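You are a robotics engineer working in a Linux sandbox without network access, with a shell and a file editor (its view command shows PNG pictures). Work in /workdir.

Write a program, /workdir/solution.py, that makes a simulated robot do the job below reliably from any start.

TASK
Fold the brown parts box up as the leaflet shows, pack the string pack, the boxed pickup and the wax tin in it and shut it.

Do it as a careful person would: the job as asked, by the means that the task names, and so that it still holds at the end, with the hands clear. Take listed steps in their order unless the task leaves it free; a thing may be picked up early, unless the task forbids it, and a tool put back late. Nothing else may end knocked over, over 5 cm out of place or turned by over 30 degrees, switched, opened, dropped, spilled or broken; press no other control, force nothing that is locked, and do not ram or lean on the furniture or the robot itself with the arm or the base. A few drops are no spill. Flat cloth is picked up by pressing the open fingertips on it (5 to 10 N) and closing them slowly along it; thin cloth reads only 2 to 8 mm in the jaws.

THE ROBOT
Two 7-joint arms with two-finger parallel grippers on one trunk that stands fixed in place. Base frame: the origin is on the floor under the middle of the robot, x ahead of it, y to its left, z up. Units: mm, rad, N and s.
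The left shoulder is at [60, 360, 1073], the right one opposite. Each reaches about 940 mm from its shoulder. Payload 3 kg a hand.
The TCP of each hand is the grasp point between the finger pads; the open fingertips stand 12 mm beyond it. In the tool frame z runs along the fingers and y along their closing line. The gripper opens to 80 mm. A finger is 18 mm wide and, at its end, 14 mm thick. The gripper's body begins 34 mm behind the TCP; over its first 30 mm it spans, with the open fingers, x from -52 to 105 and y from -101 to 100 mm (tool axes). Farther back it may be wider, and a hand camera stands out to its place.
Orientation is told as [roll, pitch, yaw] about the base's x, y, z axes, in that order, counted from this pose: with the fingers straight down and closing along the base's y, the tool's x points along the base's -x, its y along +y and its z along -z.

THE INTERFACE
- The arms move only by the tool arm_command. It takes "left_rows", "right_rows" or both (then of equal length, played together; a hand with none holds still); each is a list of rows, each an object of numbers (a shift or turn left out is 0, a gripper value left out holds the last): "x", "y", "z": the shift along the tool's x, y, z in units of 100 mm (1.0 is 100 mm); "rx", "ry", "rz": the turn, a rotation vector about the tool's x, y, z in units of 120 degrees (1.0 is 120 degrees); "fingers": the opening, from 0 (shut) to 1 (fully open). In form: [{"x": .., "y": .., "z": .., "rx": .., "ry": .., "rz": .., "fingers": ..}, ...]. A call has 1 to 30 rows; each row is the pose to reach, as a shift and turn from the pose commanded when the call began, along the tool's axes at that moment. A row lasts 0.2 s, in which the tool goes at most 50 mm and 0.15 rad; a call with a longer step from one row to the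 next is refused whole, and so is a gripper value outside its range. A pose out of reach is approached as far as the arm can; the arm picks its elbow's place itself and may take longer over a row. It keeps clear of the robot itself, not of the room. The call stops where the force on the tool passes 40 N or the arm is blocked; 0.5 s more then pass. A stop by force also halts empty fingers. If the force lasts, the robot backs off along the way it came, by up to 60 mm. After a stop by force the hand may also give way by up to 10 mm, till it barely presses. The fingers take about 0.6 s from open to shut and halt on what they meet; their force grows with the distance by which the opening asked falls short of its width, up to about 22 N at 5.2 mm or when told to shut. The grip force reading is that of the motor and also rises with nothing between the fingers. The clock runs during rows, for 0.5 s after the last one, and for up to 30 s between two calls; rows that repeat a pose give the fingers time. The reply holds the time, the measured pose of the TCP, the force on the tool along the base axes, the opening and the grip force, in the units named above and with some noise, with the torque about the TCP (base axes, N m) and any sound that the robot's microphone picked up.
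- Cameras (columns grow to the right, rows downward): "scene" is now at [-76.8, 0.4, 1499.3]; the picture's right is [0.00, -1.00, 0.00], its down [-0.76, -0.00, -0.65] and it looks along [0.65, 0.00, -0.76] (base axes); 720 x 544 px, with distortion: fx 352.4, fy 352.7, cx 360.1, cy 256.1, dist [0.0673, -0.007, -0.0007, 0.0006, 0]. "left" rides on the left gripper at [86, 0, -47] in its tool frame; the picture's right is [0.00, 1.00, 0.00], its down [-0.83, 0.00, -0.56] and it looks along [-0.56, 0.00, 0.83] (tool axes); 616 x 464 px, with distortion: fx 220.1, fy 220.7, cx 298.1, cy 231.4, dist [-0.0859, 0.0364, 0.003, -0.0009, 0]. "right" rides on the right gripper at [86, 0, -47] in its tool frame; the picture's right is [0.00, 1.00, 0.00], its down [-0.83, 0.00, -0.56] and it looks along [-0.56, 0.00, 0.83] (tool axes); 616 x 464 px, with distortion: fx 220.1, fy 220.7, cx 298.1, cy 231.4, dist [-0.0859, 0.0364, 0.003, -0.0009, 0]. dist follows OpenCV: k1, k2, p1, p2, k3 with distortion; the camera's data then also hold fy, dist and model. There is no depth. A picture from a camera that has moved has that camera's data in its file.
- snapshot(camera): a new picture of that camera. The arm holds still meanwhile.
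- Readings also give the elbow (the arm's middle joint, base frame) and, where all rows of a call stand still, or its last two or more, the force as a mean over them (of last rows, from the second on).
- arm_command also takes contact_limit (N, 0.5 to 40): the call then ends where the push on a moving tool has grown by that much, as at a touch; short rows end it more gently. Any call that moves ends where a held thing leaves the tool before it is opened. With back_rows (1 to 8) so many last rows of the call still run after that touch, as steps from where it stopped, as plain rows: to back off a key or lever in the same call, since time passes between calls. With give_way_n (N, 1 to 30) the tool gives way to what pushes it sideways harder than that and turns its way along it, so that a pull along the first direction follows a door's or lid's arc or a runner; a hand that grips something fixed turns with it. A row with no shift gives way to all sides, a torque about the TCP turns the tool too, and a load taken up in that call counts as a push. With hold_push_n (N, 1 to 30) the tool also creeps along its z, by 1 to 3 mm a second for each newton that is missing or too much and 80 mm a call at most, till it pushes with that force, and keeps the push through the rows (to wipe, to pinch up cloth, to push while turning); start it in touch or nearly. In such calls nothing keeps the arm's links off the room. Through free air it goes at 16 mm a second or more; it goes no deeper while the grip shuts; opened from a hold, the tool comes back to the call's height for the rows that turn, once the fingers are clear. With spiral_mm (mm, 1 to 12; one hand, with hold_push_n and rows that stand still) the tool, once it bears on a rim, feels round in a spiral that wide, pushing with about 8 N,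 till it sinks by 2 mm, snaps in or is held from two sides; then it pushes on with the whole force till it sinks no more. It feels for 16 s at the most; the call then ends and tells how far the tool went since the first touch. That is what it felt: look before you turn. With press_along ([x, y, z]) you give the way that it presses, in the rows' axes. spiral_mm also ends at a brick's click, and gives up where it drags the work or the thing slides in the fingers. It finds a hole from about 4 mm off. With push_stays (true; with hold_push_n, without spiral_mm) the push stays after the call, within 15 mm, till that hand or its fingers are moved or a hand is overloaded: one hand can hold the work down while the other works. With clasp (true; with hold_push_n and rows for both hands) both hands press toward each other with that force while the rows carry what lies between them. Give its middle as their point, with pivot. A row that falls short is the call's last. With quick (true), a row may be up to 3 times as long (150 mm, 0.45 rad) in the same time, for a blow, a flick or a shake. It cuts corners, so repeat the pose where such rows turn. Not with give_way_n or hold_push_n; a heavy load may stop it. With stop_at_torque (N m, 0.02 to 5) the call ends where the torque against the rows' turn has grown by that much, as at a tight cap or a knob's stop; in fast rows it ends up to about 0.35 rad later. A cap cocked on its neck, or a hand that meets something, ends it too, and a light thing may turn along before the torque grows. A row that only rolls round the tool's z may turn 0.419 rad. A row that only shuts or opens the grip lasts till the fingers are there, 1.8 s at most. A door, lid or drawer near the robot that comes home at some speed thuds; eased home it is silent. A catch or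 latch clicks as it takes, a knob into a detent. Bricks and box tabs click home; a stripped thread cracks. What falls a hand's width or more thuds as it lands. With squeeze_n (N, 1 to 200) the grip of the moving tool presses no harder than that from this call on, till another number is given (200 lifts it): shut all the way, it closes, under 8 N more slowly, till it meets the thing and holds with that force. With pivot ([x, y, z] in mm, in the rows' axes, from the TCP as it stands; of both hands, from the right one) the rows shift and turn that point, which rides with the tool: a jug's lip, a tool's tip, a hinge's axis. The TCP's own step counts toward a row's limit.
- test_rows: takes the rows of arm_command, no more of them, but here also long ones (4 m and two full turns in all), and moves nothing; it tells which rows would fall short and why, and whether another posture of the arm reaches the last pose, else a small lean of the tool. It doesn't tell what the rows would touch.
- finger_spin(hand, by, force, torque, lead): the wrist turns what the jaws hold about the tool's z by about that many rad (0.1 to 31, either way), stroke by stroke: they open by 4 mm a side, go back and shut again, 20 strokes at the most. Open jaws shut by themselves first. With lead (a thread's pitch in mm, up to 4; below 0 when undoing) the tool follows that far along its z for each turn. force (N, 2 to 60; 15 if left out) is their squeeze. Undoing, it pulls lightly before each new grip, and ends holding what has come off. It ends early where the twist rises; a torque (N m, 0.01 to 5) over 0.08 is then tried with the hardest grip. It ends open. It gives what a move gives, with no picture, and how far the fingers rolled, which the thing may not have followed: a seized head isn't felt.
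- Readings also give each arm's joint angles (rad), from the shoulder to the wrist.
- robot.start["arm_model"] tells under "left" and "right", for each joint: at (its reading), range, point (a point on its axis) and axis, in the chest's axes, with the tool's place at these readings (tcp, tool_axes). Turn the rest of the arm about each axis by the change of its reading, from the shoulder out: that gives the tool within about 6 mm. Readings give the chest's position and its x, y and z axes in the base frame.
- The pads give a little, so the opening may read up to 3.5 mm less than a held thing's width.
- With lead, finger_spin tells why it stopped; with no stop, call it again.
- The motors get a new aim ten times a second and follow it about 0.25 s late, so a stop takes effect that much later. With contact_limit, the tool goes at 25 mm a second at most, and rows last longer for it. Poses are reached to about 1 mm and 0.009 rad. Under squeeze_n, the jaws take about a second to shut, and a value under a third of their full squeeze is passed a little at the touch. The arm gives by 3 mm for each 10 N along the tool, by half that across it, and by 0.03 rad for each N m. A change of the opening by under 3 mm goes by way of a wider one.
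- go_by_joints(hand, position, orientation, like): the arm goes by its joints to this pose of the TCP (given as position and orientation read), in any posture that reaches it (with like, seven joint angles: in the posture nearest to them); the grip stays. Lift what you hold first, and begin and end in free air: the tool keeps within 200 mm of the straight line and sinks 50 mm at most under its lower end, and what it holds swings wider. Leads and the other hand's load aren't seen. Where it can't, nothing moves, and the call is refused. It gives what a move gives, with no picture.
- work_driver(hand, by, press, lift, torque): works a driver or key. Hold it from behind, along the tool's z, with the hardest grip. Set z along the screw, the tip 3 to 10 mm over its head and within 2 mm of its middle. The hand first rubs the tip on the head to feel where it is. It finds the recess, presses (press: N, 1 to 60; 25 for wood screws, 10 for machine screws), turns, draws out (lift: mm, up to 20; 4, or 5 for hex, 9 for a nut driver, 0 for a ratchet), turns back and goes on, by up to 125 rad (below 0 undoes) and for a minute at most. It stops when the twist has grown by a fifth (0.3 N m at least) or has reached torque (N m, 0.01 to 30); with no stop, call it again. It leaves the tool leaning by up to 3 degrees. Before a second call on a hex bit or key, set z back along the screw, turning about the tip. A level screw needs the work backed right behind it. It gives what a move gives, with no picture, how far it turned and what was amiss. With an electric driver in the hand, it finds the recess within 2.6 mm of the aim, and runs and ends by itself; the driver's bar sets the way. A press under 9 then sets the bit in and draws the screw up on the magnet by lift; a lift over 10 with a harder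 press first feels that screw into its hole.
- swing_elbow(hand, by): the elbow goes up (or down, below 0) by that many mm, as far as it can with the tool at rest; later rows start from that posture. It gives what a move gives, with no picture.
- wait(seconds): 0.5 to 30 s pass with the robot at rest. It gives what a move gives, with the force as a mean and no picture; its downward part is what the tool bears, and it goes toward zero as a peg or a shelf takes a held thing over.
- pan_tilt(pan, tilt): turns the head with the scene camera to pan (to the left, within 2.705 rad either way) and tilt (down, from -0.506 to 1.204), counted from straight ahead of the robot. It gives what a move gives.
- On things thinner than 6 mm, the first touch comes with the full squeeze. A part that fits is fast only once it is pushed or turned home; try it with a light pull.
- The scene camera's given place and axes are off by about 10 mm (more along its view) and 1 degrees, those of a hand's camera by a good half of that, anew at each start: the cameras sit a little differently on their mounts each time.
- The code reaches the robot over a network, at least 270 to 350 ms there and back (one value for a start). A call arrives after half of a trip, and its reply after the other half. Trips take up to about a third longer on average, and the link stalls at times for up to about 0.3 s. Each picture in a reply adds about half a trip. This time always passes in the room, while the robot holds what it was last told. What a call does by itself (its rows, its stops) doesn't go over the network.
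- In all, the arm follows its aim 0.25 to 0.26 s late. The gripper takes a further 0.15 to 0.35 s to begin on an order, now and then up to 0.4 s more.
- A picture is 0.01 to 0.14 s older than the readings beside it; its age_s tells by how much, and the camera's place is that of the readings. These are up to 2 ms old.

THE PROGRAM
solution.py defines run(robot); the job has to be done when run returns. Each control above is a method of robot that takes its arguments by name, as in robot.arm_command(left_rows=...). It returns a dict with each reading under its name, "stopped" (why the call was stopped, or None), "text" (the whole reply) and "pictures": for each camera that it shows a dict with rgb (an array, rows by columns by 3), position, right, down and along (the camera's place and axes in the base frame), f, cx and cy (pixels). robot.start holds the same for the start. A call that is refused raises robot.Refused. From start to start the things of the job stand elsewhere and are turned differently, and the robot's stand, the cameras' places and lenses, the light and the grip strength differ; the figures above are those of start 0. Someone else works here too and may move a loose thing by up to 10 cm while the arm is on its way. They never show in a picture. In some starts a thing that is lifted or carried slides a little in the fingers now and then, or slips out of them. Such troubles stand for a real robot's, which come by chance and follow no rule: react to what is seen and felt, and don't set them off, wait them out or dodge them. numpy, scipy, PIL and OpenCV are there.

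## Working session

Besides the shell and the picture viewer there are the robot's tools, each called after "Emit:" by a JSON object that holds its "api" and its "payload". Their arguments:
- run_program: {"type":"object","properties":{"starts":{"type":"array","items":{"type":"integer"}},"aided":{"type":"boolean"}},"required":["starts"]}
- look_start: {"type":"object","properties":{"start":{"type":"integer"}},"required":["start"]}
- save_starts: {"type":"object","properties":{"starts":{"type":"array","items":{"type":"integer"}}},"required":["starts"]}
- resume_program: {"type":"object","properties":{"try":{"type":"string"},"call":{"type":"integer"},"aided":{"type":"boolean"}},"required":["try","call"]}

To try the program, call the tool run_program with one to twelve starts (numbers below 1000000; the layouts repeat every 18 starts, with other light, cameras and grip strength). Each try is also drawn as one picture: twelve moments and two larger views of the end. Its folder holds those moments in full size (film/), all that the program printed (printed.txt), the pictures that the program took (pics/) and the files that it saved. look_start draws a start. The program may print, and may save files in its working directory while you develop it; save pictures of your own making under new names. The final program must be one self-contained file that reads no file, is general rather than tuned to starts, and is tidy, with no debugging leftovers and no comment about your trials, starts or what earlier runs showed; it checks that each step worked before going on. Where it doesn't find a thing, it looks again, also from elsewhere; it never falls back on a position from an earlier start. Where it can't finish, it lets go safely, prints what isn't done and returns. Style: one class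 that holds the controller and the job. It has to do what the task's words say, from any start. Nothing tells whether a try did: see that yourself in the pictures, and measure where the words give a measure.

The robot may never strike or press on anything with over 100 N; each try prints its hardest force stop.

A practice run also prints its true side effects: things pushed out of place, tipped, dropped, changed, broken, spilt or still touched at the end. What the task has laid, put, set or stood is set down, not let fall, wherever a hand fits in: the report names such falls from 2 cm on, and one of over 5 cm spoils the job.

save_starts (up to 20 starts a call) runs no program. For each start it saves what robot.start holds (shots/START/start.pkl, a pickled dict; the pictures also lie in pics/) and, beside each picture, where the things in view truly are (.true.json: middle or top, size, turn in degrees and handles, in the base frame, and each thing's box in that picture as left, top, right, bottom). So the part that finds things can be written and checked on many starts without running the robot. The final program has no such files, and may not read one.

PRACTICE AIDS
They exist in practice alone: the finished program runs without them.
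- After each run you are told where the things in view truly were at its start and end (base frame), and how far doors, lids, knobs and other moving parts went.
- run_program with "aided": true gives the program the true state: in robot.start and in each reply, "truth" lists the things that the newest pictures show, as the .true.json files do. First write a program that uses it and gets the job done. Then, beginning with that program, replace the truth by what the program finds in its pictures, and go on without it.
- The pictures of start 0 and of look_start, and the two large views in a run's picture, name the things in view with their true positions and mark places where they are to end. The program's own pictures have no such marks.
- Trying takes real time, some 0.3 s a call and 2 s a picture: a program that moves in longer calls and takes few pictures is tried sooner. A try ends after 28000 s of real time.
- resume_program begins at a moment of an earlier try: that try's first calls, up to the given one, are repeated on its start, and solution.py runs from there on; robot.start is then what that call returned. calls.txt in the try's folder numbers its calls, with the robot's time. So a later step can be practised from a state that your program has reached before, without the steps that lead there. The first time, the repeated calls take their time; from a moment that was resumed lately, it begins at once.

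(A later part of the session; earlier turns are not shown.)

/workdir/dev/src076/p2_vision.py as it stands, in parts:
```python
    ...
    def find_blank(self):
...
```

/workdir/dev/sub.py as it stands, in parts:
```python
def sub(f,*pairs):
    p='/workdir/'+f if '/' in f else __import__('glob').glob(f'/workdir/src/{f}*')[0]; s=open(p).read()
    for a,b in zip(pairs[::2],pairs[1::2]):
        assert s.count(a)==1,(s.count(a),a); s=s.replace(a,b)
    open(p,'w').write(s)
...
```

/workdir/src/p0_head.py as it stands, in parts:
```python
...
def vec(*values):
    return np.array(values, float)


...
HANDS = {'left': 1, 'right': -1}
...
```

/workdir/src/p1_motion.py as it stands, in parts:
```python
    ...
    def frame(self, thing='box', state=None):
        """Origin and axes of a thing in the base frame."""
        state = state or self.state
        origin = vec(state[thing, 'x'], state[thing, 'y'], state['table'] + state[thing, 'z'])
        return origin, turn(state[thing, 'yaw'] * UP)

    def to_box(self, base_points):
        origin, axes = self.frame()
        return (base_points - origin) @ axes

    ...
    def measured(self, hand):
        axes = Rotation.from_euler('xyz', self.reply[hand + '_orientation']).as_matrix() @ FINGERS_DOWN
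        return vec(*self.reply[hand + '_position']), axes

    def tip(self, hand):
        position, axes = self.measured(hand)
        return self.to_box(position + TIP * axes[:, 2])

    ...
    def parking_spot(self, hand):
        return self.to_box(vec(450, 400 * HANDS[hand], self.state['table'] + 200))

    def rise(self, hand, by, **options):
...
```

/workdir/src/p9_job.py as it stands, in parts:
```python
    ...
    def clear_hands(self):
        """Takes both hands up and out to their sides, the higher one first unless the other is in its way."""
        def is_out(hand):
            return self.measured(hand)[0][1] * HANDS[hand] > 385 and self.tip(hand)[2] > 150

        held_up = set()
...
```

```bash
cd /workdir; for d in runs/078*; do echo $d $(grep -h 'folder' $d/log.txt | cut -c1-30) $(grep -h '== fold_near' $d/log.txt | cut -c20-90) pushes $(grep -c ' push ' $d/log.txt); done; grep -B8 -A8 'passed its' runs/078_start13/log.txt | cut -c1-250
```

```text
runs/078_start0 #43 folder left 0.1 2.0 box[-0 de t=157 real=114 J=0.32l4 l5:0.5/0.08 r5:0.4/0.54 box[-0.5 -0.3]y-0.4 pushes 1
runs/078_start12 #44 folder right -0.1 2.2 box[ de t=154 real=110 J=0.32r4 l5:0.3/0.59 r5:0.4/0.02 box[-1.7 0.8]y-0.1 N pushes 1
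runs/078_start13 #45 folder right -0.5 2.8 box[ de t=159 real=112 J=0.32l4 l5:0.4/0.56 r5:0.4/0.21 box[-4.1 1.9]y-0.0 N pushes 1
runs/078_start14 #43 folder right 0.3 1.5 box[1 de t=152 real=115 J=0.32r4 l5:0.2/0.57 r5:0.7/0.13 box[-2.3 2.0]y-0.2 N pushes 1
runs/078_start15 #43 folder right -0.2 0.3 box[ de t=159 real=115 J=0.31r4 l5:0.2/0.70 r5:0.4/0.09 box[-4.1 2.3]y-0.1 N pushes 1
runs/078_start17 #43 folder right 1.0 2.4 box[0 de t=151 real=110 J=0.32r4 l5:0.3/0.52 r5:1.0/-0.15 box[-2.9 2.0]y-0.0 pushes 1
runs/078_start2 #45 folder right 0.3 2.3 box[- de t=159 real=117 J=0.32l4 l5:0.5/0.26 r5:0.7/0.14 box[-0.8 2.4]y-0.1 N pushes 1
runs/078_start2006 #44 folder right -0.1 1.5 box[ de t=159 real=111 J=0.31r4 l5:0.3/0.51 r5:0.4/0.24 box[-0.6 3.3]y0.3 Ns pushes 1
runs/078_start3 #43 folder right 0.3 0.3 box[- de t=161 real=114 J=0.31r6 l5:0.2/0.70 r5:0.5/-0.26 box[-4.0 1.7]y-0.3 pushes 1
   !#40 stopped in row 1 (left hand): the force on the tool passed its limit at 40 N (the readings are from after the stop) (hand on the other arm); the commanded pose is now the measured one
#42 survey [0.98, 0.95, 0.94, 0.95, 0.96, 0.96, 0.93, 0.91] 740.07 box[-1.0 1.0]y0.1 
#44 spot string pack s 0.85 0.94 true[225 75 -1] err[-1.9 0.8 -0.6] y1 box[-1.0 1.0]y0.1 
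#44 spot boxed pickup s 0.74 0.71 true[186 -118 -1] err[1.4 1.1 -0.6] y-2 box[-1.0 1.0]y0.1 
#44 spot wax tin s 0.86 1.00 true[120 -259 -1] err[-1.9 0.9 -0.6] box[-1.0 1.0]y0.1 
#45 == survey t=85 real=57 J=0.32l4 l5:-0.5/0.20 r5:-0.7/0.69 box[-1.0 1.0]y0.1 Ns=0 Fs=0 FFe=-0 NBe=0 FBe=0 F=-0 B=0 Lid=-0 Nw=0 Fw=0 Fl=-0 
#45 folder right -0.5 2.8 box[-1.0 1.0]y0.1 
#47 look l q=0.97  box[-1.4 0.9]y0.1 
#54 look r q=0.85 Ns:0/0 box[-1.3 0.3]y-0.1 
```

```bash
cd /workdir && cat runs/078_start13/printed.txt; head -3 runs/078_start13/log.txt | cut -c1-200; sed -n 26,45p runs/078_start13/calls.txt; grep -n "def " src/p2_vision.py; sed -n '/def view_from/,$p' src/p2_vision.py
```

```text
   !#40 stopped in row 1 (left hand): the force on the tool passed its limit at 40 N (the readings are from after the stop) (hand on the other arm); the commanded pose is now the measured one
#42 survey [0.98, 0.95, 0.94, 0.95, 0.96, 0.96, 0.93, 0.91] 740.07 box[-1.0 1.0]y0.1 
#44 spot string pack s 0.85 0.94 true[225 75 -1] err[-1.9 0.8 -0.6] y1 box[-1.0 1.0]y0.1 
26 47.6 s arm_command
27 49.3 s go_by_joints
28 50.6 s arm_command
29 54.3 s arm_command
30 54.6 s snapshot
31 59.0 s arm_command
32 60.9 s go_by_joints
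33 61.2 s snapshot
34 64.3 s arm_command
35 64.7 s snapshot
36 68.6 s arm_command
37 70.6 s arm_command
38 72.2 s go_by_joints
39 72.6 s snapshot
40 74.1 s arm_command
41 77.8 s arm_command
42 79.3 s go_by_joints
43 81.5 s snapshot
44 82.2 s snapshot
45 84.8 s wait
3:    def solids(self, thing, state):
24:    def camera(self, view, state):
30:    def on_table(self, eye, points, state):
35:    def pixels(self, view, points):
46:    def sample(self, view, image, points):
51:    def grid(self, middle, reach):
56:    def picture(self, camera):
71:    def likeness(self, view, thing):
95:    def cover(self, thing, view, state, grid):
104:    def evidence(self, thing, view, grid):
115:    def search(self, thing, view, middle, reach, yaws):
131:    def scan(self, view, panels):
141:    def hidden(self, view, points):
154:    def edges(self, thing, view, span):
171:        def outward(pairs):
199:    def misfit(self, thing, matches, state):
211:    def fit(self, thing, views, freedom, spans=(9, 6, 4, 3)):
235:    def look(self, hand, expected=None):
255:    def inspect_box(self):
263:    def find_blank(self):
273:    def learn_bench_colour(self, views):
287:    def view_from(self, hand, spot, height, yaw=0, lean=0):
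299:    def survey(self):
    def view_from(self, hand, spot, height, yaw=0, lean=0):
        """A picture from above a base-frame spot, or from as near to it as the arm gets."""
        tool = tool_axes((yaw, lean * cos(yaw), lean * sin(yaw)))
        shoulder = vec(*self.arms[hand]['point'][0][:2], self.state['table'] + height)
        spot = vec(*spot[:2], shoulder[2])
        for _ in range(15):
            if self.inverse(hand, spot, tool)[1]:
                break
            spot += 0.04 * (shoulder - spot) * np.sign(np.linalg.norm(spot - shoulder) - 500)
        self.hover(hand, self.to_box(spot), attitude_of(self.frame()[1].T @ tool, hand), height, grip=80)
        return self.picture(hand)

    def survey(self):
        """Finds the flat blank, and from it the table's height and how the cameras sit on their mounts."""
        for hand in HANDS:
            self.park(hand, 0, grip=80)
        self.find_blank()
        views = []
        for hand, side in HANDS.items():
            for offset, height, yaw, lean in (((20, 60 * side), 280, 0, 22), ((0, 50 * side), 170, -85 * side, 0),
                                              ((0, 0), 110, -150 * side, 0), ((-30, 0), 80, 0, 0)):
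                origin, axes = self.frame()
                views.append(self.view_from(hand, origin + axes @ (50 * ALONG) + vec(*offset, 0), height, yaw, lean))
                if lean:
                    self.search('box', views[-1], origin, 150, self.state['box', 'yaw'] + np.arange(-48, 49, 2))
            if hand == 'left':
                self.move(hand, (vec(0, 30, 25), (0, -6, 0)))
                self.state['table'] += (self.touch(hand, -20) + corner((0, -6, 0), -UP))[2] - CARD
                self.let_go(hand)
            self.park(hand, 0)
        mounts = {(hand, i): spread for hand in HANDS for i, spread in enumerate((5, 5, 12, 0.7, 0.7, 0.7))}
        self.fit('box', views, mounts, spans=(18, 14, 10, 6))
        self.learn_bench_colour(views)
        self.fit('box', views, mounts, spans=(10, 6, 4, 3))
        shares = [self.fit('box', [view], FIXED, spans=(3,)) for view in views]
        self.log(f'survey {np.round(shares, 2).tolist()} {self.state["table"]:.2f}')  #DEV
        if min(shares) < 0.45:
            self.state.update(dict.fromkeys(mounts, 0.0))
            self.bench_colour.clear()
            raise RuntimeError('the pictures of the blank do not agree')
        head = {('scene', i): spread for i, spread in enumerate((10, 10, 25, 1, 1, 1))}
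        views = [self.picture('scene')]
        self.learn_bench_colour(views)
        self.fit('box', views, {**FIXED, **head}, spans=(16, 12, 8, 5, 3))
        self.look_over_table()
```

View /workdir/runs/078_start13/film.png

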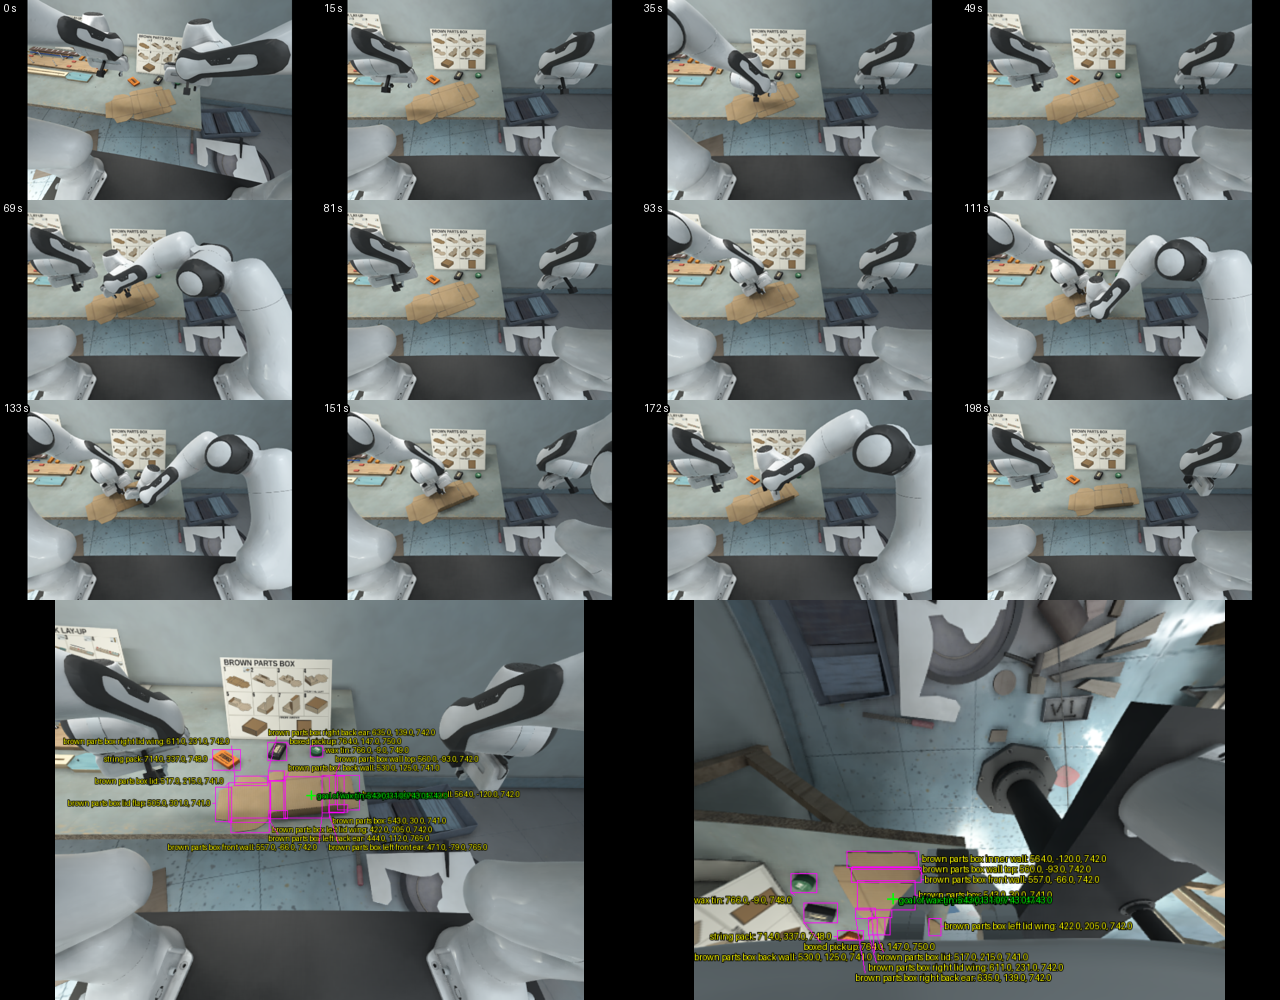

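```bash
cd /workdir && cat > /tmp/e.py <<'E'
from sub import *
sub('p1','''        return self.to_box(vec(450, 400 * HANDS[hand], self.state['table'] + 200))
''','''        out = max(400, 345 + HANDS[hand] * self.state['box', 'y'])
        return self.to_box(vec(450, out * HANDS[hand], self.state['table'] + 200))
''')
sub('p9','''            return self.measured(hand)[0][1] * HANDS[hand] > 385 and self.tip(hand)[2] > 150
''','''            _, sideways, upwards = self.frame()[1] @ (self.parking_spot(hand) - self.tip(hand))
            return sideways * HANDS[hand] < 15 and upwards < 50
''')
sub('p2','''        self.find_blank()
        views = []
''','''        self.find_blank()
        self.clear_hands()
        views = []
''')
E
dev/py /tmp/e.py; sed -n '1,/def view_from/p' src/p2_vision.py
```

```text
    # ---------------------------------------------------------------- seeing

    def solids(self, thing, state):
        """Corners (base frame) of the convex solids that make up the box or an item."""
        origin, axes = self.frame(thing, state)
        if thing in ITEMS:
            length, width, height = ITEMS[thing]
            ring = [(-1, -1), (1, -1), (1, 1), (-1, 1)]
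            if is_round(thing):
                ring = [(cos(a), sin(a)) for a in range(0, 360, 20)]
            axes = axes @ turn(state[thing, 'roll'] * ACROSS) @ turn(state[thing, 'pitch'] * ALONG)
            corners = vec(*[(a * length, b * width, z) for a, b in ring for z in (-height, height)]) / 2
            return [corners @ axes.T + origin + UP * height / 2]
        angles = {**state, 'floor': -tray_tilt(state)}
        placed, solids = {'table': (origin, axes)}, []
        for name, (parent, way, crease, outline) in PANELS.items():
            origin, axes = placed[parent]
            hinge = way * crease + UP * CARD / 2
            fold = turn(vec(way[1], -way[0], 0) * angles[name])
            placed[name] = origin, axes = origin + axes @ (hinge - fold @ hinge), axes @ fold
            solids.append(vec(*[(u, v, z) for u, v in outline for z in (0, CARD)]) @ axes.T + origin)
        return solids

    def camera(self, view, state):
        """Place and axes of a picture's camera, corrected for how it sits on its mount."""
        error = vec(*[state[view['camera'], i] for i in range(6)])
        axes = np.transpose([view['right'], view['down'], view['along']])
        return view['position'] + axes @ error[:3], axes @ turn(error[3:])

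    def on_table(self, eye, points, state):
        """Where the lines of sight through points meet the table's plane."""
        rays = points - eye
        return eye + rays * (state['table'] - eye[2]) / np.minimum(rays[..., 2:], -1e-3)

    def pixels(self, view, points):
        eye, axes = self.camera(view, self.state)
        rays = (points - eye) @ axes
        x, y = (rays[..., i] / np.maximum(rays[..., 2], 1e-3) for i in (0, 1))
        k1, k2, p1, p2, k3 = view.get('dist', np.zeros(5))
        r2 = np.minimum(x * x + y * y, 4)
        radial = 1 + r2 * (k1 + r2 * (k2 + r2 * k3))
        column = view['cx'] + view['f'] * (x * radial + 2 * p1 * x * y + p2 * (r2 + 2 * x * x))
        row = view['cy'] + view.get('fy', view['f']) * (y * radial + p1 * (r2 + 2 * y * y) + 2 * p2 * x * y)
        return np.where(r2[..., None] < 4, np.stack([column, row], -1), -99).astype(np.float32)

    def sample(self, view, image, points):
        """Values of an image at a 2D array of base-frame points; NaN outside the picture."""
        return cv2.remap(image.astype(np.float32), self.pixels(view, points), None, cv2.INTER_LINEAR,
                         borderValue=(np.nan,) * 4)

    def grid(self, middle, reach):
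        steps = np.arange(-reach, reach + 1, CELL)
        x, y = np.meshgrid(middle[0] + steps, middle[1] + steps)
        return np.stack([x, y, np.full_like(x, self.state['table'])], -1)

    def picture(self, camera):
        view = dict(self.robot.snapshot(camera=camera)['pictures'][camera], camera=camera)
        view['hands'] = self.hand_poses()
        red, green, blue = np.moveaxis(np.log(view['rgb'].astype(np.float32) + 6), -1, 0)
        view['colour'] = np.stack([red - green, green - blue, (red + green + blue) / 3], -1)
        if camera not in self.bench_colour:
            middle = self.frame()[0] if camera in HANDS else vec(620, 100)
            seen = self.sample(view, view['colour'], self.grid(middle, 330)[::3, ::3]).reshape(-1, 3)
            seen = seen[np.isfinite(seen[:, 0])]
            hue = seen[:, 0] + seen[:, 1]
            colour = np.median(seen[hue < np.percentile(hue, 93) - 0.25], 0)
            self.bench_colour[camera] = np.median(seen[np.abs(seen - colour)[:, :2].max(1) < 0.06], 0) * [1, 1, 0]
        view['colour'] -= self.bench_colour[camera]
        return view

    def likeness(self, view, thing):
        """How much each pixel has the colour of a thing, from 0 to 1."""
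        if thing not in view:
            red, yellow, light = np.moveaxis(view['colour'], -1, 0)
            if thing == 'box':
                value = np.minimum((red + yellow - 0.21) / 0.2, (0.42 - red) / 0.1)
                value = np.minimum(value, (red + 0.02) / 0.1)
            elif thing == 'string pack':
                value = (red - np.interp(light, (4.5, 4.9), (0.42, 0.31))) / 0.12
            elif thing == 'wax tin':
                value = (np.minimum(yellow, 0) - red) / np.interp(light, (4.5, 5), (0.21, 0.11)) - 1
            elif view['camera'] in HANDS:
                # Close up, the pickup's glossy black may flare, but it keeps a purplish tinge.
                purple, darkness = cv2.GaussianBlur(red - yellow, (0, 0), 1.3), np.percentile(light, 60) - light
                value = (purple - np.interp(darkness, (-0.1, 0.5), (0.075, 0.04))) / 0.06
                value = np.minimum(value, (0.25 - np.abs(red + yellow)) / 0.15)
            else:
                around = cv2.morphologyEx(cv2.medianBlur(light.copy(), 5), cv2.MORPH_OPEN, np.ones((6, 6)))
                around = cv2.morphologyEx(around, cv2.MORPH_CLOSE, np.ones((61, 61)))
                value = np.minimum((around - light - 0.6) / 0.4, (0.22 - np.abs(red + yellow)) / 0.2)
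                value = np.minimum(value, (red + 0.2) / 0.1)
            view[thing] = np.clip(value + 0.5, 0, 1)
        return view[thing]

    def cover(self, thing, view, state, grid):
        """The cells of a table map that a thing hides from a camera."""
        eye = self.camera(view, state)[0]
        mask = np.zeros(grid.shape[:2], np.uint8)
        for solid in self.solids(thing, state):
            cells = (self.on_table(eye, solid, state) - grid[0, 0])[:, :2] / CELL
            cv2.fillConvexPoly(mask, cv2.convexHull((16 * cells.clip(-999, 999)).astype(np.int32)), 1, shift=4)
        return mask

    def evidence(self, thing, view, grid):
        """A table map from 1 for a thing's colour to -1 for any other, with an item's lettering filled in."""
        evidence = np.nan_to_num(2 * self.sample(view, self.likeness(view, thing), grid) - 1)
        if thing in ITEMS:
            hidden = self.hidden(view, grid.reshape(-1, 3)).reshape(evidence.shape)
            evidence[hidden] = -1
            evidence = cv2.morphologyEx(cv2.GaussianBlur(evidence, (3, 3), 0.7), cv2.MORPH_CLOSE,
                                        cv2.getStructuringElement(cv2.MORPH_ELLIPSE, (17, 17)))
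            evidence[hidden] = 0
        return evidence

    def search(self, thing, view, middle, reach, yaws):
        """Puts a thing where its colour fills its outline best, within reach of a base-frame point."""
        size = 400 if thing == 'box' else 90
        grid, patch = self.grid(middle, reach + size), self.grid(middle, size)
        evidence = self.evidence(thing, view, grid)
        best = (-np.inf,)
        for yaw in yaws:
            place = {(thing, 'x'): middle[0], (thing, 'y'): middle[1], (thing, 'yaw'): yaw}
            inside = self.cover(thing, view, {**self.state, **place}, patch)
            rim = cv2.dilate(inside, np.ones((11, 11), np.uint8)) - inside
            template = (inside / inside.sum() - rim / rim.sum()).astype(np.float32)
            _, score, _, cell = cv2.minMaxLoc(cv2.matchTemplate(evidence, template, cv2.TM_CCORR))
            best = max(best, (score / 2, *(middle[:2] + CELL * vec(*cell) - reach), yaw))
        self.state.update(zip([(thing, 'x'), (thing, 'y'), (thing, 'yaw')], best[1:]))
        return best[0]

    def scan(self, view, panels):
        """Tries each named crease through its range, so that a fold that failed is noticed."""
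        grid = self.grid(self.frame()[0], 400)
        evidence = self.evidence('box', view, grid)
        for panel in panels:
            expected = self.state[panel]
            angles = np.r_[expected, np.arange(0, 120, 6)]
            scores = [(evidence * self.cover('box', view, {**self.state, panel: a}, grid)).sum() for a in angles]
            self.state[panel] = angles[np.argmax(scores - 0.8 * np.abs(angles - expected))]

    def hidden(self, view, points):
        """Which base-frame points lie behind a hand in a picture."""
        eye = self.camera(view, self.state)[0]
        samples = eye + (points - eye)[:, None] * np.linspace(0.2, 1, 40)[:, None] ** 2
        blocked = np.zeros(len(points), bool)
        for position, axes, opening in view['hands']:
            x, y, z = np.moveaxis((samples - position) @ axes, -1, 0)
            x, outside, back = np.abs(x), np.abs(y) - opening / 2, TIP - z
            fingers = (x < 15) & (outside > -4) & (outside < 18 + 0.35 * back) & (back > -4) & (back < 50)
            body = (x < 38) & (np.abs(y) < 105) & (back > 42) & (back < 250)
            blocked |= (fingers | body).any(1)
        return blocked

    def edges(self, thing, view, span):
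        """Pairs points on a thing's expected outline with where its colour ends, up to span pixels away."""
        eye, axes = self.camera(view, self.state)
        solids = self.solids(thing, self.state)
        corners = np.concatenate(solids)
        flat = self.on_table(eye, corners, self.state)
        ends, parts, hulls, first = [], [], [], 0
        for solid in solids:
            shadow = flat[first:first + len(solid), :2].astype(np.float32)
            hull = first + cv2.convexHull(shadow, returnPoints=False)[:, 0]
            hulls.append(np.c_[hull, np.roll(hull, -1)])
            first += len(solid)
            for pair in hulls[-1]:
                count = int(min(np.linalg.norm(flat[pair[0]] - flat[pair[1]]) / 4, 60))
                ends += [pair] * count
                parts += list((np.arange(count) + 0.5) / max(count, 1))

        def outward(pairs):
            normal = np.cross(flat[pairs[:, 1]] - flat[pairs[:, 0]], UP)
            return normal / np.maximum(np.linalg.norm(normal, axis=1, keepdims=True), 1e-9)

        ends, parts = np.array(ends), np.array(parts)[:, None]
        points, normals = flat[ends[:, 0]] * (1 - parts) + flat[ends[:, 1]] * parts, outward(ends)
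        at, beside, onward = (self.pixels(view, points + d) for d in (0, normals, np.cross(UP, normals)))
        (ax, ay), (bx, by) = (beside - at).T, (onward - at).T
        scale = np.maximum(np.abs(ax * by - ay * bx) / np.maximum(np.hypot(bx, by), 1e-6), 0.05)
        keep = ~self.hidden(view, corners[ends[:, 0]] * (1 - parts) + corners[ends[:, 1]] * parts)
        for gap in (0.2, 1.5, 3):
            probes = points + normals * gap / scale[:, None]
            for hull in hulls:
                keep &= (((probes[:, None] - flat[hull[:, 0]]) * outward(hull)).sum(-1) > 0).any(1)
        offsets = np.arange(-span - 2.75, span + 3, 0.5)
        lines = points[:, None] + (normals / scale[:, None])[:, None] * offsets[:, None]
        profile = self.sample(view, self.likeness(view, thing), lines)
        keep &= np.isfinite(profile).all(1)
        sums = np.lib.stride_tricks.sliding_window_view(np.nan_to_num(profile), 6, axis=1).sum(-1)
        within, beyond = sums[:, :-6], sums[:, 6:]
        middles = offsets[6:-5] - 0.25
        pick = np.arange(len(points)), np.argmax(within - beyond - 0.05 * np.abs(middles), 1)
        found = keep & ((within - beyond)[pick] > 3.5)
        offset = middles[pick[1]] + ((within + beyond)[pick] - 6) / 2
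        rays = (points + normals * (offset / scale)[:, None] - eye) @ axes
        return dict(view=view, ends=ends[found], parts=parts[found], rays=rays[found],
                    normals=(normals * scale[:, None])[found], expected=keep.sum())

    def misfit(self, thing, matches, state):
        """Distances in pixels between matched outline points and the edges that were seen."""
        corners = np.concatenate(self.solids(thing, state))
        errors = []
        for match in matches:
            eye, axes = self.camera(match['view'], state)
            ends = self.on_table(eye, corners, state)[match['ends']]
            model = ends[:, 0] * (1 - match['parts']) + ends[:, 1] * match['parts']
            seen = self.on_table(eye, eye + match['rays'] @ axes.T, state)
            errors.append(((seen - model) * match['normals']).sum(1) - state['edge bias'])
        return np.concatenate(errors)

    def fit(self, thing, views, freedom, spans=(9, 6, 4, 3)):
        """Adjusts a thing's place, and the values in {key: spread}, till its outline lies on the edges seen.

        Returns the share of the outline that was found in its place.
        """
        freedom = {(thing, 'x'): 15, (thing, 'y'): 15, (thing, 'yaw'): 6, 'edge bias': 0.3, **freedom}
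        keys, spread = list(freedom), vec(*freedom.values())
        self.state['edge bias'] = 0.0
        prior, change = vec(*[self.state[key] for key in keys]), np.zeros(len(keys))
        for span in spans:
            matches = [self.edges(thing, view, span) for view in views]
            error = self.misfit(thing, matches, self.state)
            if len(error) < 10:
                return 0.0
            slopes = np.transpose([self.misfit(thing, matches, {**self.state, key: self.state[key] + size / 100})
                                   - error for key, size in freedom.items()]) * 100
            for tolerance in (span / 2, span / 3, span / 5):
                weight = 0.5 / (1 + (error / tolerance) ** 2) ** 2
                step = -np.linalg.solve((slopes.T * weight) @ slopes + np.eye(len(keys)),
                                        (slopes.T * weight) @ error + change)
                change, error = change + step, error + slopes @ step
            self.state.update(zip(keys, prior + spread * change))
        return (np.abs(error) < 1.5).sum() / sum(match['expected'] for match in matches)

    def look(self, hand, expected=None):
        """Finds the box anew with a hand's camera and measures the creases in {panel: expected angle}."""
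        view = self.picture(hand)
        before = {**self.state, **(expected or {})}
        results = []
        for moved in (False, True):
            self.state = dict(before)
            if moved:
                self.search('box', view, self.frame()[0], 150, before['box', 'yaw'] + np.arange(-48, 49, 3))
            self.scan(view, expected or ())
            freedom = {panel: 2 for panel in PANELS if self.state[panel] > 5}
            results.append((self.fit('box', [view], {**freedom, **dict.fromkeys(expected or (), 8)}), self.state))
            if results[-1][0] > 0.65:
                break
        share, self.state = max(results, key=lambda result: result[0])
        if share < 0.4:
            self.state = before
            raise RuntimeError('the box is not seen where it should be')
        return view

    def inspect_box(self):
        """Measures every crease from high above."""
        self.hover('left', (-60, 50), (0, 0, 0), 320, grip=80)
        if self.state['back wall'] < 60:
            creases = [panel for panel in PANELS if not panel.endswith(('floor', 'tab'))]
            self.look('left', {key: self.state[key] for key in ('rocked', *creases)})
        self.park('left')

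    def find_blank(self):
        for pan in (0, 0.4, -0.4):
            self.reply = self.robot.pan_tilt(pan=pan, tilt=0.86)
            self.reply = self.robot.wait(seconds=0.5)
            view = self.picture('scene')
            self.search('box', view, vec(560, 0), 450, np.arange(-180, 180, 4))
            if self.fit('box', [view], {}) > 0.4:
                return view
        raise RuntimeError('the flat blank is not in sight')

    def learn_bench_colour(self, views):
        """Corrects each camera's colour of the table by what it shows right around the box."""
        grid, around = self.grid(self.frame()[0], 400), {}
        for view in views:
            distance = CELL * cv2.distanceTransform(1 - self.cover('box', view, self.state, grid), cv2.DIST_L2, 3)
            seen = self.sample(view, view['colour'], grid)[(distance > 15) & (distance < 50)]
            around.setdefault(view['camera'], []).extend(seen)
        errors = {camera: np.nanmedian(seen, 0) * [1, 1, 0] for camera, seen in around.items()}
        for camera, error in errors.items():
            self.bench_colour[camera] += error
        for view in views:
            view['colour'] -= errors[view['camera']]
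            view.pop('box', None)

    def view_from(self, hand, spot, height, yaw=0, lean=0):
```

```bash
cd /workdir && cat src/p4_pack.py
```

```text
    # ---------------------------------------------------------------- packing

    def place_of(self, item):
        """An item's foot point and turn in the box frame."""
        return self.to_box(self.frame(item)[0]), self.state[item, 'yaw'] - self.state['box', 'yaw']

    def corners_of(self, item):
        return self.to_box(self.solids(item, self.state)[0])

    def top_of(self, item):
        return self.corners_of(item)[:, 2].max()

    def is_on_edge(self, item):
        return abs(self.state[item, 'roll']) > STEEP

    def is_tilted(self, item):
        return np.hypot(self.state[item, 'pitch'], self.state[item, 'roll']) > 8

    def is_over_box(self, item):
        return (np.abs(self.place_of(item)[0][:2]) < (80, 70)).all()

    def expect(self, item, point, yaw):
        origin, axes = self.frame()
        x, y, _ = origin + axes @ point
        self.state.update({(item, 'x'): x, (item, 'y'): y, (item, 'z'): point[2],
                           (item, 'yaw'): yaw + self.state['box', 'yaw'], (item, 'pitch'): 0, (item, 'roll'): 0})

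    def spot(self, item, view, reach):
        """Looks for an item within reach of where it is expected. Tells whether it is there."""
        before = dict(self.state)
        yaws = [self.state[item, 'yaw']] if is_round(item) or self.is_tilted(item) else range(0, 180, 5)
        score = self.search(item, view, self.frame(item)[0], reach, yaws)
        self.fit(item, [view], {}, spans=(9, 6, 4, 3) if view['camera'] in HANDS else (3, 2))
        self.log(f'spot {item} {view["camera"][0]} {score:.2f} {self.share:.2f} {self.item_error(item)}')  #DEV
        # A glimpse of orange or green from afar is enough, while dark patches are many.
        found = score >= (0.5 if view['camera'] in HANDS or item == 'boxed pickup' else 0.3)
        if not found:
            self.state = before
        return found

    def spot_close(self, hand, item, view, reach):
        """Finds an item in a hand's picture, or else from either side, as a lamp may glare on it."""
        if self.spot(item, view, reach):
            return
        above = vec(*self.aimed_tip(hand)[:2], 150)
        for side in (-1, 1):
            self.move(hand, above, above + (-30, 70 * side, 0), rest=1)
            view = self.picture(hand)
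            self.move(hand, above)
            if self.spot(item, view, reach):
                return
        raise RuntimeError(f'the {item} is not where it was thought to be')

    def find_items(self, view, items):
        """Searches the whole table in a picture. Returns the items that were found."""
        found = []
        for item in items:
            before = dict(self.state)
            self.expect(item, self.to_box(vec(650, 30, self.state['table'])), 0)
            if self.spot(item, view, 400):
                found.append(item)
            else:
                self.state = before
        return found

    def look_over_table(self, sought=None):
        self.overview = self.picture('scene')
        elsewhere = (self.packed | set(self.fallen)) - {sought}
        found = self.find_items(self.overview, [item for item in ITEMS if item not in elsewhere])
        self.overview['state'] = dict(self.state)
        self.table_points += [self.frame(item)[0] for item in found]
        return found

    def find_item(self, item):
        """Looks with the head first, then with each hand from high above. Tells whether the item was found."""
        if item in self.look_over_table(item):
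            return True
        for hand, side in HANDS.items():
            view = self.view_from(hand, vec(620, 130 * side), 330, lean=15)
            self.park(hand)
            if self.find_items(view, [item]):
                return True
        return False

    def clearest(self, item, views, middle, reach):
        return max(views, key=lambda view: self.search(item, view, middle, reach, range(0, 180, 10)))

    def examine(self, hand, item):
        """Works out from three pictures how a fallen item has come to lie. Tells whether it is there at all."""
        before, middle, results = dict(self.state), self.frame(item)[0], []
        ground = CARD * self.is_over_box(item)
        # From straight above, the lamps glare on the labels.
        views = [self.view_from(hand, middle[:2] + offset, 140, lean=22)
                 for offset in ((40, -95), (150, 0), (40, 95))[::-HANDS[hand]]]
        self.park(hand)
        clearest = self.clearest(item, views, middle, 60)
        for pitch, roll in STANCES:
            if is_round(item) and abs(pitch) > STEEP:
                continue
            self.state = {**before, (item, 'pitch'): pitch, (item, 'roll'): roll}
            self.state[item, 'z'] += ground - self.corners_of(item)[:, 2].min()
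            score = self.search(item, clearest, middle, 60, range(0, 180, 10))
            freedom = {(item, key): 12 for key in ('z', 'pitch', 'roll') if pitch or roll}
            share = self.fit(item, views, freedom, spans=(14, 10, 6, 4, 3))
            sunk = max(0, ground - 3 - self.corners_of(item)[:, 2].min())
            results.append((share - 0.1 * bool(freedom) - sunk / 25, score, self.state))
        share, score, self.state = max(results, key=lambda result: result[0])
        self.log(f'examine {item} {score:.2f} {[int(100 * r[0]) for r in results]} {self.item_error(item)}')  #DEV
        return share > 0.35 or score > 0.5

    def find_fallen(self, item):
        """Looks for a fallen item, first between where it last lay and the box."""
        self.expect(item, self.place_of(item)[0] * (0.5, 0.5, 0), 0)
        middle = self.frame(item)[0]
        hand = 'left' if middle[1] > 0 else 'right'
        views = [self.picture('scene'), self.view_from(hand, middle[:2] + (90, -120), 240, lean=22)]
        self.search(item, self.clearest(item, views, middle, 180), middle, 180, range(0, 180, 10))
        if not (self.examine(hand, item) or self.find_item(item) and self.examine(hand, item)):
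            raise RuntimeError(f'the {item} is not in sight')

    def review_fall(self):
        """Finds out how things lie after a fall, which may have upset what was packed. Returns the uppermost."""
        if max(self.fallen.values()) > 12:
            raise RuntimeError('a fallen item cannot be taken up again')
        self.look_over_table()
        for item in sorted(self.packed):
            yaw, _, home = BERTHS[item]
            self.expect(item, vec(*home, CARD), yaw)
            if not (self.examine('left', item) and self.is_packed(item)):
                self.packed.remove(item)
                self.fallen[item] = 0
        for item in self.fallen:
            self.find_fallen(item)
        item = max(self.fallen, key=self.top_of)
        self.fallen[item] += 1
        return item

    def points_on(self, *things):
        """Base-frame points spread over the upper faces of things."""
        solids = [solid for thing in things for solid in self.solids(thing, self.state)]
        ends = vec(*[pair for solid in solids for pair in combinations(solid[1::2 if len(solid) < 20 else 4], 2)])
        return np.linspace(ends[:, 0], ends[:, 1], 25).reshape(-1, 3)

    def surroundings(self, item):
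        return self.points_on('box', *(other for other in ITEMS if other != item))

    def choose_grip(self, item, hands):
        """Hand and waypoint to take an item across its width, and whether that grip is square to it.

        The hand is to stay off the table, the box, the other items and the leaflet that leans behind them.
        """
        foot, item_yaw = self.place_of(item)
        length, width, height = ITEMS[item]
        away, around = self.frame()[1][0], self.surroundings(item)
        around = around[np.argsort(np.linalg.norm(around - self.frame(item)[0], axis=1))[:2000]]
        skews, offsets = (range(-80, 81, 20), [0]) if is_round(item) else ((0, -18, 18, -34, 34), (0, -20, 20))
        leans, options = range(-48, 49, 8), []
        if self.is_tilted(item):
            pitch, skews, offsets, leans = self.state[item, 'pitch'], [0], [0], leans[4:-4]
            foot = foot - (turn(item_yaw * UP) @ turn(pitch * ALONG))[:, 0] * sin(pitch) * (length - 50) / 2
        for hand, half_turn, skew, lean, tilt in product(hands, (0, 180), skews, leans, (0, -7, 7)):
            yaw = wrap(item_yaw + half_turn + skew, -60 * HANDS[hand])
            skew = abs(skew) * (length != width)
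            lengthwise, crosswise, _ = turn(yaw * UP).T
            attitude = vec(yaw, *(lean * lengthwise + tilt * crosswise)[:2])
            body = BODY @ tool_axes(attitude).T
            widest = 80 if skew else width + 18
            level = max(6, 1.5 - corner(attitude, -UP, widest)[2], 7 - body[:, 2].min())
            on_leaflet = (body @ away - 0.6 * (body[:, 2] + level)).max() - 45
            cost = (abs(lean) + 0.7 * abs(tilt) + 3 * skew + max(0, 19 - body[:, 2].min()) + max(0, on_leaflet)
                    + abs(yaw + 30 * HANDS[hand]) / 30 - HANDS[hand] * self.frame(item)[0][1] / 30)
            cost += 150 * sum(abs(wrap(yaw - failed, 0, 180)) < 12 and np.linalg.norm(foot - at) < 12
                              for at, failed in self.failed_grips)
            grips = []
            for offset, rise, narrowing in product(offsets, (0, 3), (0, 9)):
                point, opening = foot + offset * lengthwise + (level + rise) * UP, widest - narrowing * (not skew)
                depth = max(0, intrusion(around, *self.pose(point, attitude), opening) + 2.5)
                square = abs(lean) <= 8 and not (skew or offset or self.is_tilted(item))
                extra = 60 * (not square) + abs(offset) + 2 * rise + narrowing + 40 * min(depth, 6) + 3 * depth
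                if level + rise < height - 1:
                    grips.append((cost + extra, hand, (point, attitude, opening), square))
                if not depth:
                    break
            options += sorted(grips, key=lambda option: option[0])[:1]
        for _, hand, waypoint, square in sorted(options, key=lambda option: option[0]):
            if self.can_reach(hand, *waypoint[:2]):
                return hand, waypoint, square
        raise RuntimeError(f'the {item} is out of reach')

    def close_in(self, item):
        """Goes down to an item, looking again on the way. Returns the grip that is then the best."""
        hand, (point, attitude, _), _ = self.choose_grip(item, HANDS)
        self.log(f'grip {item} {hand} {point} {attitude}')  #DEV
        self.park(hand, attitude[0], grip=80)
        self.move(hand, (point + 170 * UP, attitude))
        for gap in (80, 36, 36, 36, 36):
            self.move(hand, (vec(*point[:2], max(map(self.top_of, ITEMS)) + gap), attitude), rest=1)
            self.spot_close(hand, item, self.picture(hand), 150)
            grip = _, (point, attitude, _), _ = self.choose_grip(item, [hand])
            if np.abs(attitude - self.attitude(hand)).max() > 25:
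                self.hover(hand, point, attitude, 170, grip=80)
            elif gap == 36 and np.linalg.norm((point - self.aimed_tip(hand))[:2]) < 6:
                break
        return grip

    def way_out(self, item):
        """Direction and distance from an item to where there is more room; sideways if it stands on edge."""
        foot, yaw = self.place_of(item)
        angles = yaw + np.arange(-90, 270, 180 if self.is_on_edge(item) else 10)
        ways = np.c_[cos(angles), sin(angles)]
        if self.is_over_box(item):
            room = ways @ (BERTHS[item][1] - foot[:2])
            return angles[room.argmax()], np.clip(room.max(), 10, 38)
        around = self.to_box(self.surroundings(item))
        gaps = cKDTree(around[around[:, 2] > 8, :2]).query(foot[:2] + np.linspace(10 * ways, 50 * ways, 5))[0]
        return angles[np.argmax(gaps.min(0) + gaps[-1] / 3 - 5 * ways[:, 0])], 36

    def loosen(self, hand, item):
        """Draws an item by its top out of a tight corner, or off its edge."""
        corners, on_edge = self.corners_of(item), self.is_on_edge(item)
        top = corners[corners[:, 2] > self.top_of(item) - 12].mean(0)
        angle, distance = self.way_out(item)
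        way = turn(angle * UP)[:, 0]
        attitude = vec(wrap(angle + 90, -20 * HANDS[hand], 180), *(3 * way[:2]))
        self.reach(hand, vec(*top[:2], 105) + (-3 if on_edge else 3) * way, attitude, height=140)
        self.touch(hand, 8)
        # The jaws open on the way, so that one finger holds the wall back while the other draws.
        distance, opening = (55, 0) if on_edge else (distance / 2, distance + 3)
        self.move(hand, (self.aimed_tip(hand) + distance * way, attitude, opening), grip=0, step=1.5,
                  hold_push_n=3, press_along=-UP)
        self.log(f'loosened {top} {angle:.0f}', hand)  #DEV
        self.fallen.setdefault(item, 0)
        self.clear_hands()
        self.inspect_box()

    def take(self, hand, item, point, attitude, opening):
        """Grips an item. Tells whether the fingers got all the way down beside it."""
        self.move_exactly(hand, point + 40 * UP, attitude, grip=opening, contact_limit=5, step=5)
        held_up = self.move(hand, point, contact_limit=4, step=3) and self.tip(hand)[2] > point[2] + 3
        if held_up:
            self.failed_grips.append((self.place_of(item)[0], attitude[0]))
            if self.tip(hand)[2] > self.top_of(item) - 3:
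                raise RuntimeError(f'the fingers do not get down beside the {item}')
            self.shift(hand, 1.5 * UP)
        self.stay(hand, 7, grip=0)
        self.log(f'gripped {self.opening(hand):.1f} {attitude}', hand)  #DEV
        if self.opening(hand) < ITEMS[item][1] - 6:
            raise RuntimeError(f'the {item} is not between the fingers')
        return not held_up

    def check_held(self, hand, item):
        if self.opening(hand) < ITEMS[item][1] - 6:
            self.fallen[item] = 0
            raise RuntimeError(f'the {item} slipped out of the fingers')

    def carry(self, hand, item, depth, *waypoints):
        """Carries an item that hangs `depth` below the fingertips, no higher than things under the way ask for."""
        around = self.to_box(self.surroundings(item))
        path = [np.r_[self.aimed_tip(hand), self.attitude(hand)]]
        for point, attitude in waypoints:
            count = 2 + int(np.linalg.norm(point[:2] - path[-1][:2]) / 20)
            path += list(np.linspace(path[-1], np.r_[point, attitude], count)[1:])
        heights = []
        for pose in path:
            distance = np.linalg.norm(around[:, :2] - pose[:2], axis=1)
            underside = (BODY @ tool_axes(pose[3:]).T)[:, 2].min()
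            heights.append(12 + max(around[distance < 62, 2].max(initial=15) + depth,
                                    around[distance < 112, 2].max(initial=0) - underside))
        self.move(hand, *[(vec(*pose[:2], max(heights[max(i - 1, 0):i + 2])), pose[3:])
                          for i, pose in enumerate(path)], step=25)
        self.log(f'carried {np.round(heights).astype(int).tolist()}', hand)  #DEV
        self.check_held(hand, item)

    def lower(self, hand, point):
        """Lowers a held item till it rests. Tells by how much it is held up above the point."""
        if not self.move(hand, point + 7 * UP, contact_limit=4, step=4):
            self.touch(hand, -2)
        self.log('down', hand)  #DEV
        return self.tip(hand)[2] - point[2]

    def release(self, hand, item):
        self.stay(hand, 6, grip=max(ITEMS[item][1], self.opening(hand)) + 5)
        self.shift(hand, 22 * UP, step=8)
        self.fallen.pop(item, None)

    def set_aside(self, hand, item):
        """Puts a held item on a free part of the table, clear of the box, where an upright hand can take it."""
        point, attitude = self.aimed_tip(hand), self.attitude(hand)
        attitude[1:] -= 0.35 * self.state[item, 'pitch'] * turn(self.place_of(item)[1] * UP)[:2, 0]
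        origin, axes = self.frame()
        grid = self.grid(origin, 500)
        own = cv2.dilate(self.cover(item, self.overview, self.overview['state'], grid), np.ones((13, 13), np.uint8))
        crowding = cv2.GaussianBlur(self.obstacles([self.overview], grid) * (1 - own), (0, 0), 40 / CELL)
        spots, crowding = grid[::4, ::4].reshape(-1, 3), crowding[::4, ::4].ravel()
        # The table's edges are hard to see, so only what lies between places where things have lain counts as table.
        under_blank = origin + vec((0, -175, 0), (80, -175, 0), (60, 290, 0)) @ axes.T
        edges = ConvexHull(vec(*self.table_points, *under_blank)[:, :2]).equations
        outside = (spots[:, :2] @ edges[:, :2].T + edges[:, 2]).max(1)

        def distance(points):
            return cKDTree(np.array(points)[:, :2]).query(spots[:, :2])[0]

        limits = (distance([self.arms[side]['point'][0] for side in HANDS]) - 750, 50 * (outside - 15),
                  105 - distance(self.points_on('box')), 2 * (70 - distance(self.surroundings(item))))
        cost = distance([self.aim[hand][0]]) + 8 * np.maximum(limits, 0).sum(0) + 3000 * crowding
        spots = (self.to_box(spot) + point[2] * UP for spot in spots[np.argsort(cost)[:150]])
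        spot = next((spot for spot in spots if self.can_reach(hand, spot, attitude)
                     and intrusion(self.surroundings(item), *self.pose(spot, attitude), 60) < 0), point)
        self.log(f'aside {point} {spot}')  #DEV
        beside = vec(max(spot[0], min(point[0], 170)), *spot[1:])
        self.carry(hand, item, point[2], (beside, attitude), (spot, attitude))
        self.lower(hand, spot)
        self.release(hand, item)
        self.expect(item, vec(*spot[:2], 0), attitude[0])
        self.park(hand)

    def put_in(self, hand, item):
        """Carries an item round the open lid and sets it down in the box where the fingers have room."""
        yaw, landing = BERTHS[item][0], vec(*BERTHS[item][1], CARD)
        u, v, z = self.aimed_tip(hand)
        depth = z - self.place_of(item)[0][2]
        attitude = vec(wrap(yaw, -20 * HANDS[hand], 180), 0, 0)
        beside = vec(max(u - 40, 170), landing[1], 0) if v > 60 else vec(u, v, 0)
        self.carry(hand, item, depth, (beside, self.attitude(hand)), (landing, attitude))
        for attempt in range(3):
            self.stay(hand, 1)
            self.check_held(hand, item)
            view = self.look(hand)
            self.expect(item, self.tip(hand) - depth * UP, yaw)
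            self.fit(item, [view], {(item, 'z'): 1, (item, 'yaw'): 1}, spans=(30, 20, 12, 8, 5))
            lengthwise = turn(yaw * UP)[:, 0]
            slid = lengthwise * ((self.place_of(item)[0] - self.tip(hand)) @ lengthwise)
            self.log(f'in hand {self.share:.2f} slid {slid} {self.item_error(item)}', hand)  #DEV
            point = landing - slid + depth * UP
            self.move_exactly(hand, point + 58 * UP, attitude)
            if self.lower(hand, point) < (13 if attempt < 2 else 32):
                break
            self.carry(hand, item, depth)
        else:
            raise RuntimeError(f'the {item} does not go down into the box')
        self.check_held(hand, item)
        self.release(hand, item)
        self.expect(item, landing, yaw)

    def push_home(self, hand, item):
        """Pushes an item that lies in the box towards its wall, to leave room for the next."""
        yaw, landing, home = BERTHS[item]
        way = np.sign(vec(*home, 0) - vec(*landing, 0))
        foot = self.place_of(item)[0]
        distance = (vec(*home, 0) - foot) @ way
        if distance < 8:
            return
        behind = foot + 7 * UP - way * (((foot - self.corners_of(item)) @ way).max() + FINGER_THICK)
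        self.move(hand, foot + 62 * UP, grip=0, rest=4)
        self.move_exactly(hand, behind - 8 * way + 55 * UP)
        if self.move(hand, behind - 8 * way, contact_limit=4, step=4) and self.tip(hand)[2] > behind[2] + 3:
            raise RuntimeError(f'the fingers do not get behind the {item}')
        self.move(hand, behind + distance * way, contact_limit=5, step=3)
        self.shift(hand, -4 * way)
        self.expect(item, foot + distance * way, yaw)

    def look_into_box(self, hand, item):
        foot, yaw = self.place_of(item)
        self.hover(hand, (15, 0), (wrap(BERTHS[item][0], -20 * HANDS[hand], 180), 0, 0), 130, grip=80)
        self.stay(hand, 2)
        view = self.look(hand)
        self.expect(item, vec(*foot[:2], CARD), yaw)
        self.spot_close(hand, item, view, 80)

    def put_back(self, hand, item, position, axes):
        point, attitude = self.to_box(position + TIP * axes[:, 2]), attitude_of(self.frame()[1].T @ axes, hand)
        self.carry(hand, item, point[2], (point, attitude))
        self.lower(hand, point)
        self.release(hand, item)

    def is_packed(self, item):
        """Whether an item lies in the box, clear of where the lid's wings and flap come down."""
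        u, v, z = self.corners_of(item).T
        return np.abs(u).max() < 76 and v.min() > -57 and v.max() < 70 and z.max() < 45

    def fetch(self, item, into_box):
        """Takes an item into the box if that is wanted and can be done at once, else to where it lies better.

        Returns the hand if the item is now in the box.
        """
        hand, (point, attitude, opening), square = self.close_in(item)
        misses = sum(np.linalg.norm(self.place_of(item)[0] - at) < 12 for at, _ in self.failed_grips)
        depth = intrusion(self.surroundings(item), *self.pose(point, attitude), opening)
        tight = depth > (5 if self.fallen.get(item, 0) > 1 else 1) or opening == 80 or misses % 2
        if self.is_on_edge(item) or tight and self.can_reach(hand, point, (0, -3, 0)):
            self.loosen(hand, item)
            return None
        square = self.take(hand, item, point, attitude, opening) and square
        source = self.aim[hand]
        try:
            if into_box and square and self.opening(hand) < ITEMS[item][1] + 2:
                self.put_in(hand, item)
                return hand
            self.set_aside(hand, item)
        except RuntimeError:
            if self.reply[hand + '_gripper_force'] > 4 and self.opening(hand) > 30:
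                self.put_back(hand, item, *source)
            raise
        return None

    def make_room(self, hand_poses):
        """Sets aside any item that lay in the way of the hands when they were held up."""
        for item in ITEMS:
            if self.find_item(item) and max(intrusion(self.points_on(item), *pose) for pose in hand_poses) > -8:
                self.fetch(item, into_box=False)

    def next_item(self):
        return next(item for item in ITEMS if item not in self.packed)

    def find_next(self):
        item = self.next_item()
        if not self.find_item(item):
            raise RuntimeError(f'the {item} is not in sight')
        if self.is_over_box(item):
            self.look_into_box('right', item)
            self.clear_hands()
        return item

    def stow(self, hand, item):
        self.push_home(hand, item)
        self.look_into_box(hand, item)
        if not self.is_packed(item):
            raise RuntimeError(f'the {item} is not in its place in the box')
        self.fallen.pop(item, None)
        self.packed.add(item)

    def pack(self, wanted):
        """Packs an item, and once more any that a fall upsets on the way."""
        due = list(ITEMS)[:list(ITEMS).index(wanted) + 1]
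        for _ in range(10):
            self.clear_hands()
            item = self.review_fall() if self.fallen else self.find_next()
            its_turn = item == self.next_item() and len(self.fallen) < 2
            # What has fallen into the box is taken up and laid in properly, unless that fails time and again.
            if its_turn and self.is_packed(item) and (item not in self.fallen or self.fallen[item] > 8):
                hand = 'right'
            else:
                hand = self.fetch(item, into_box=its_turn)
            if hand:
                self.stow(hand, item)
            if self.packed.issuperset(due):
                return
        raise RuntimeError(f'the {wanted} cannot be gripped squarely')

    def pack_string_pack(self):
        self.pack('string pack')

    def pack_boxed_pickup(self):
        self.pack('boxed pickup')

    def pack_wax_tin(self):
        self.pack('wax tin')
```

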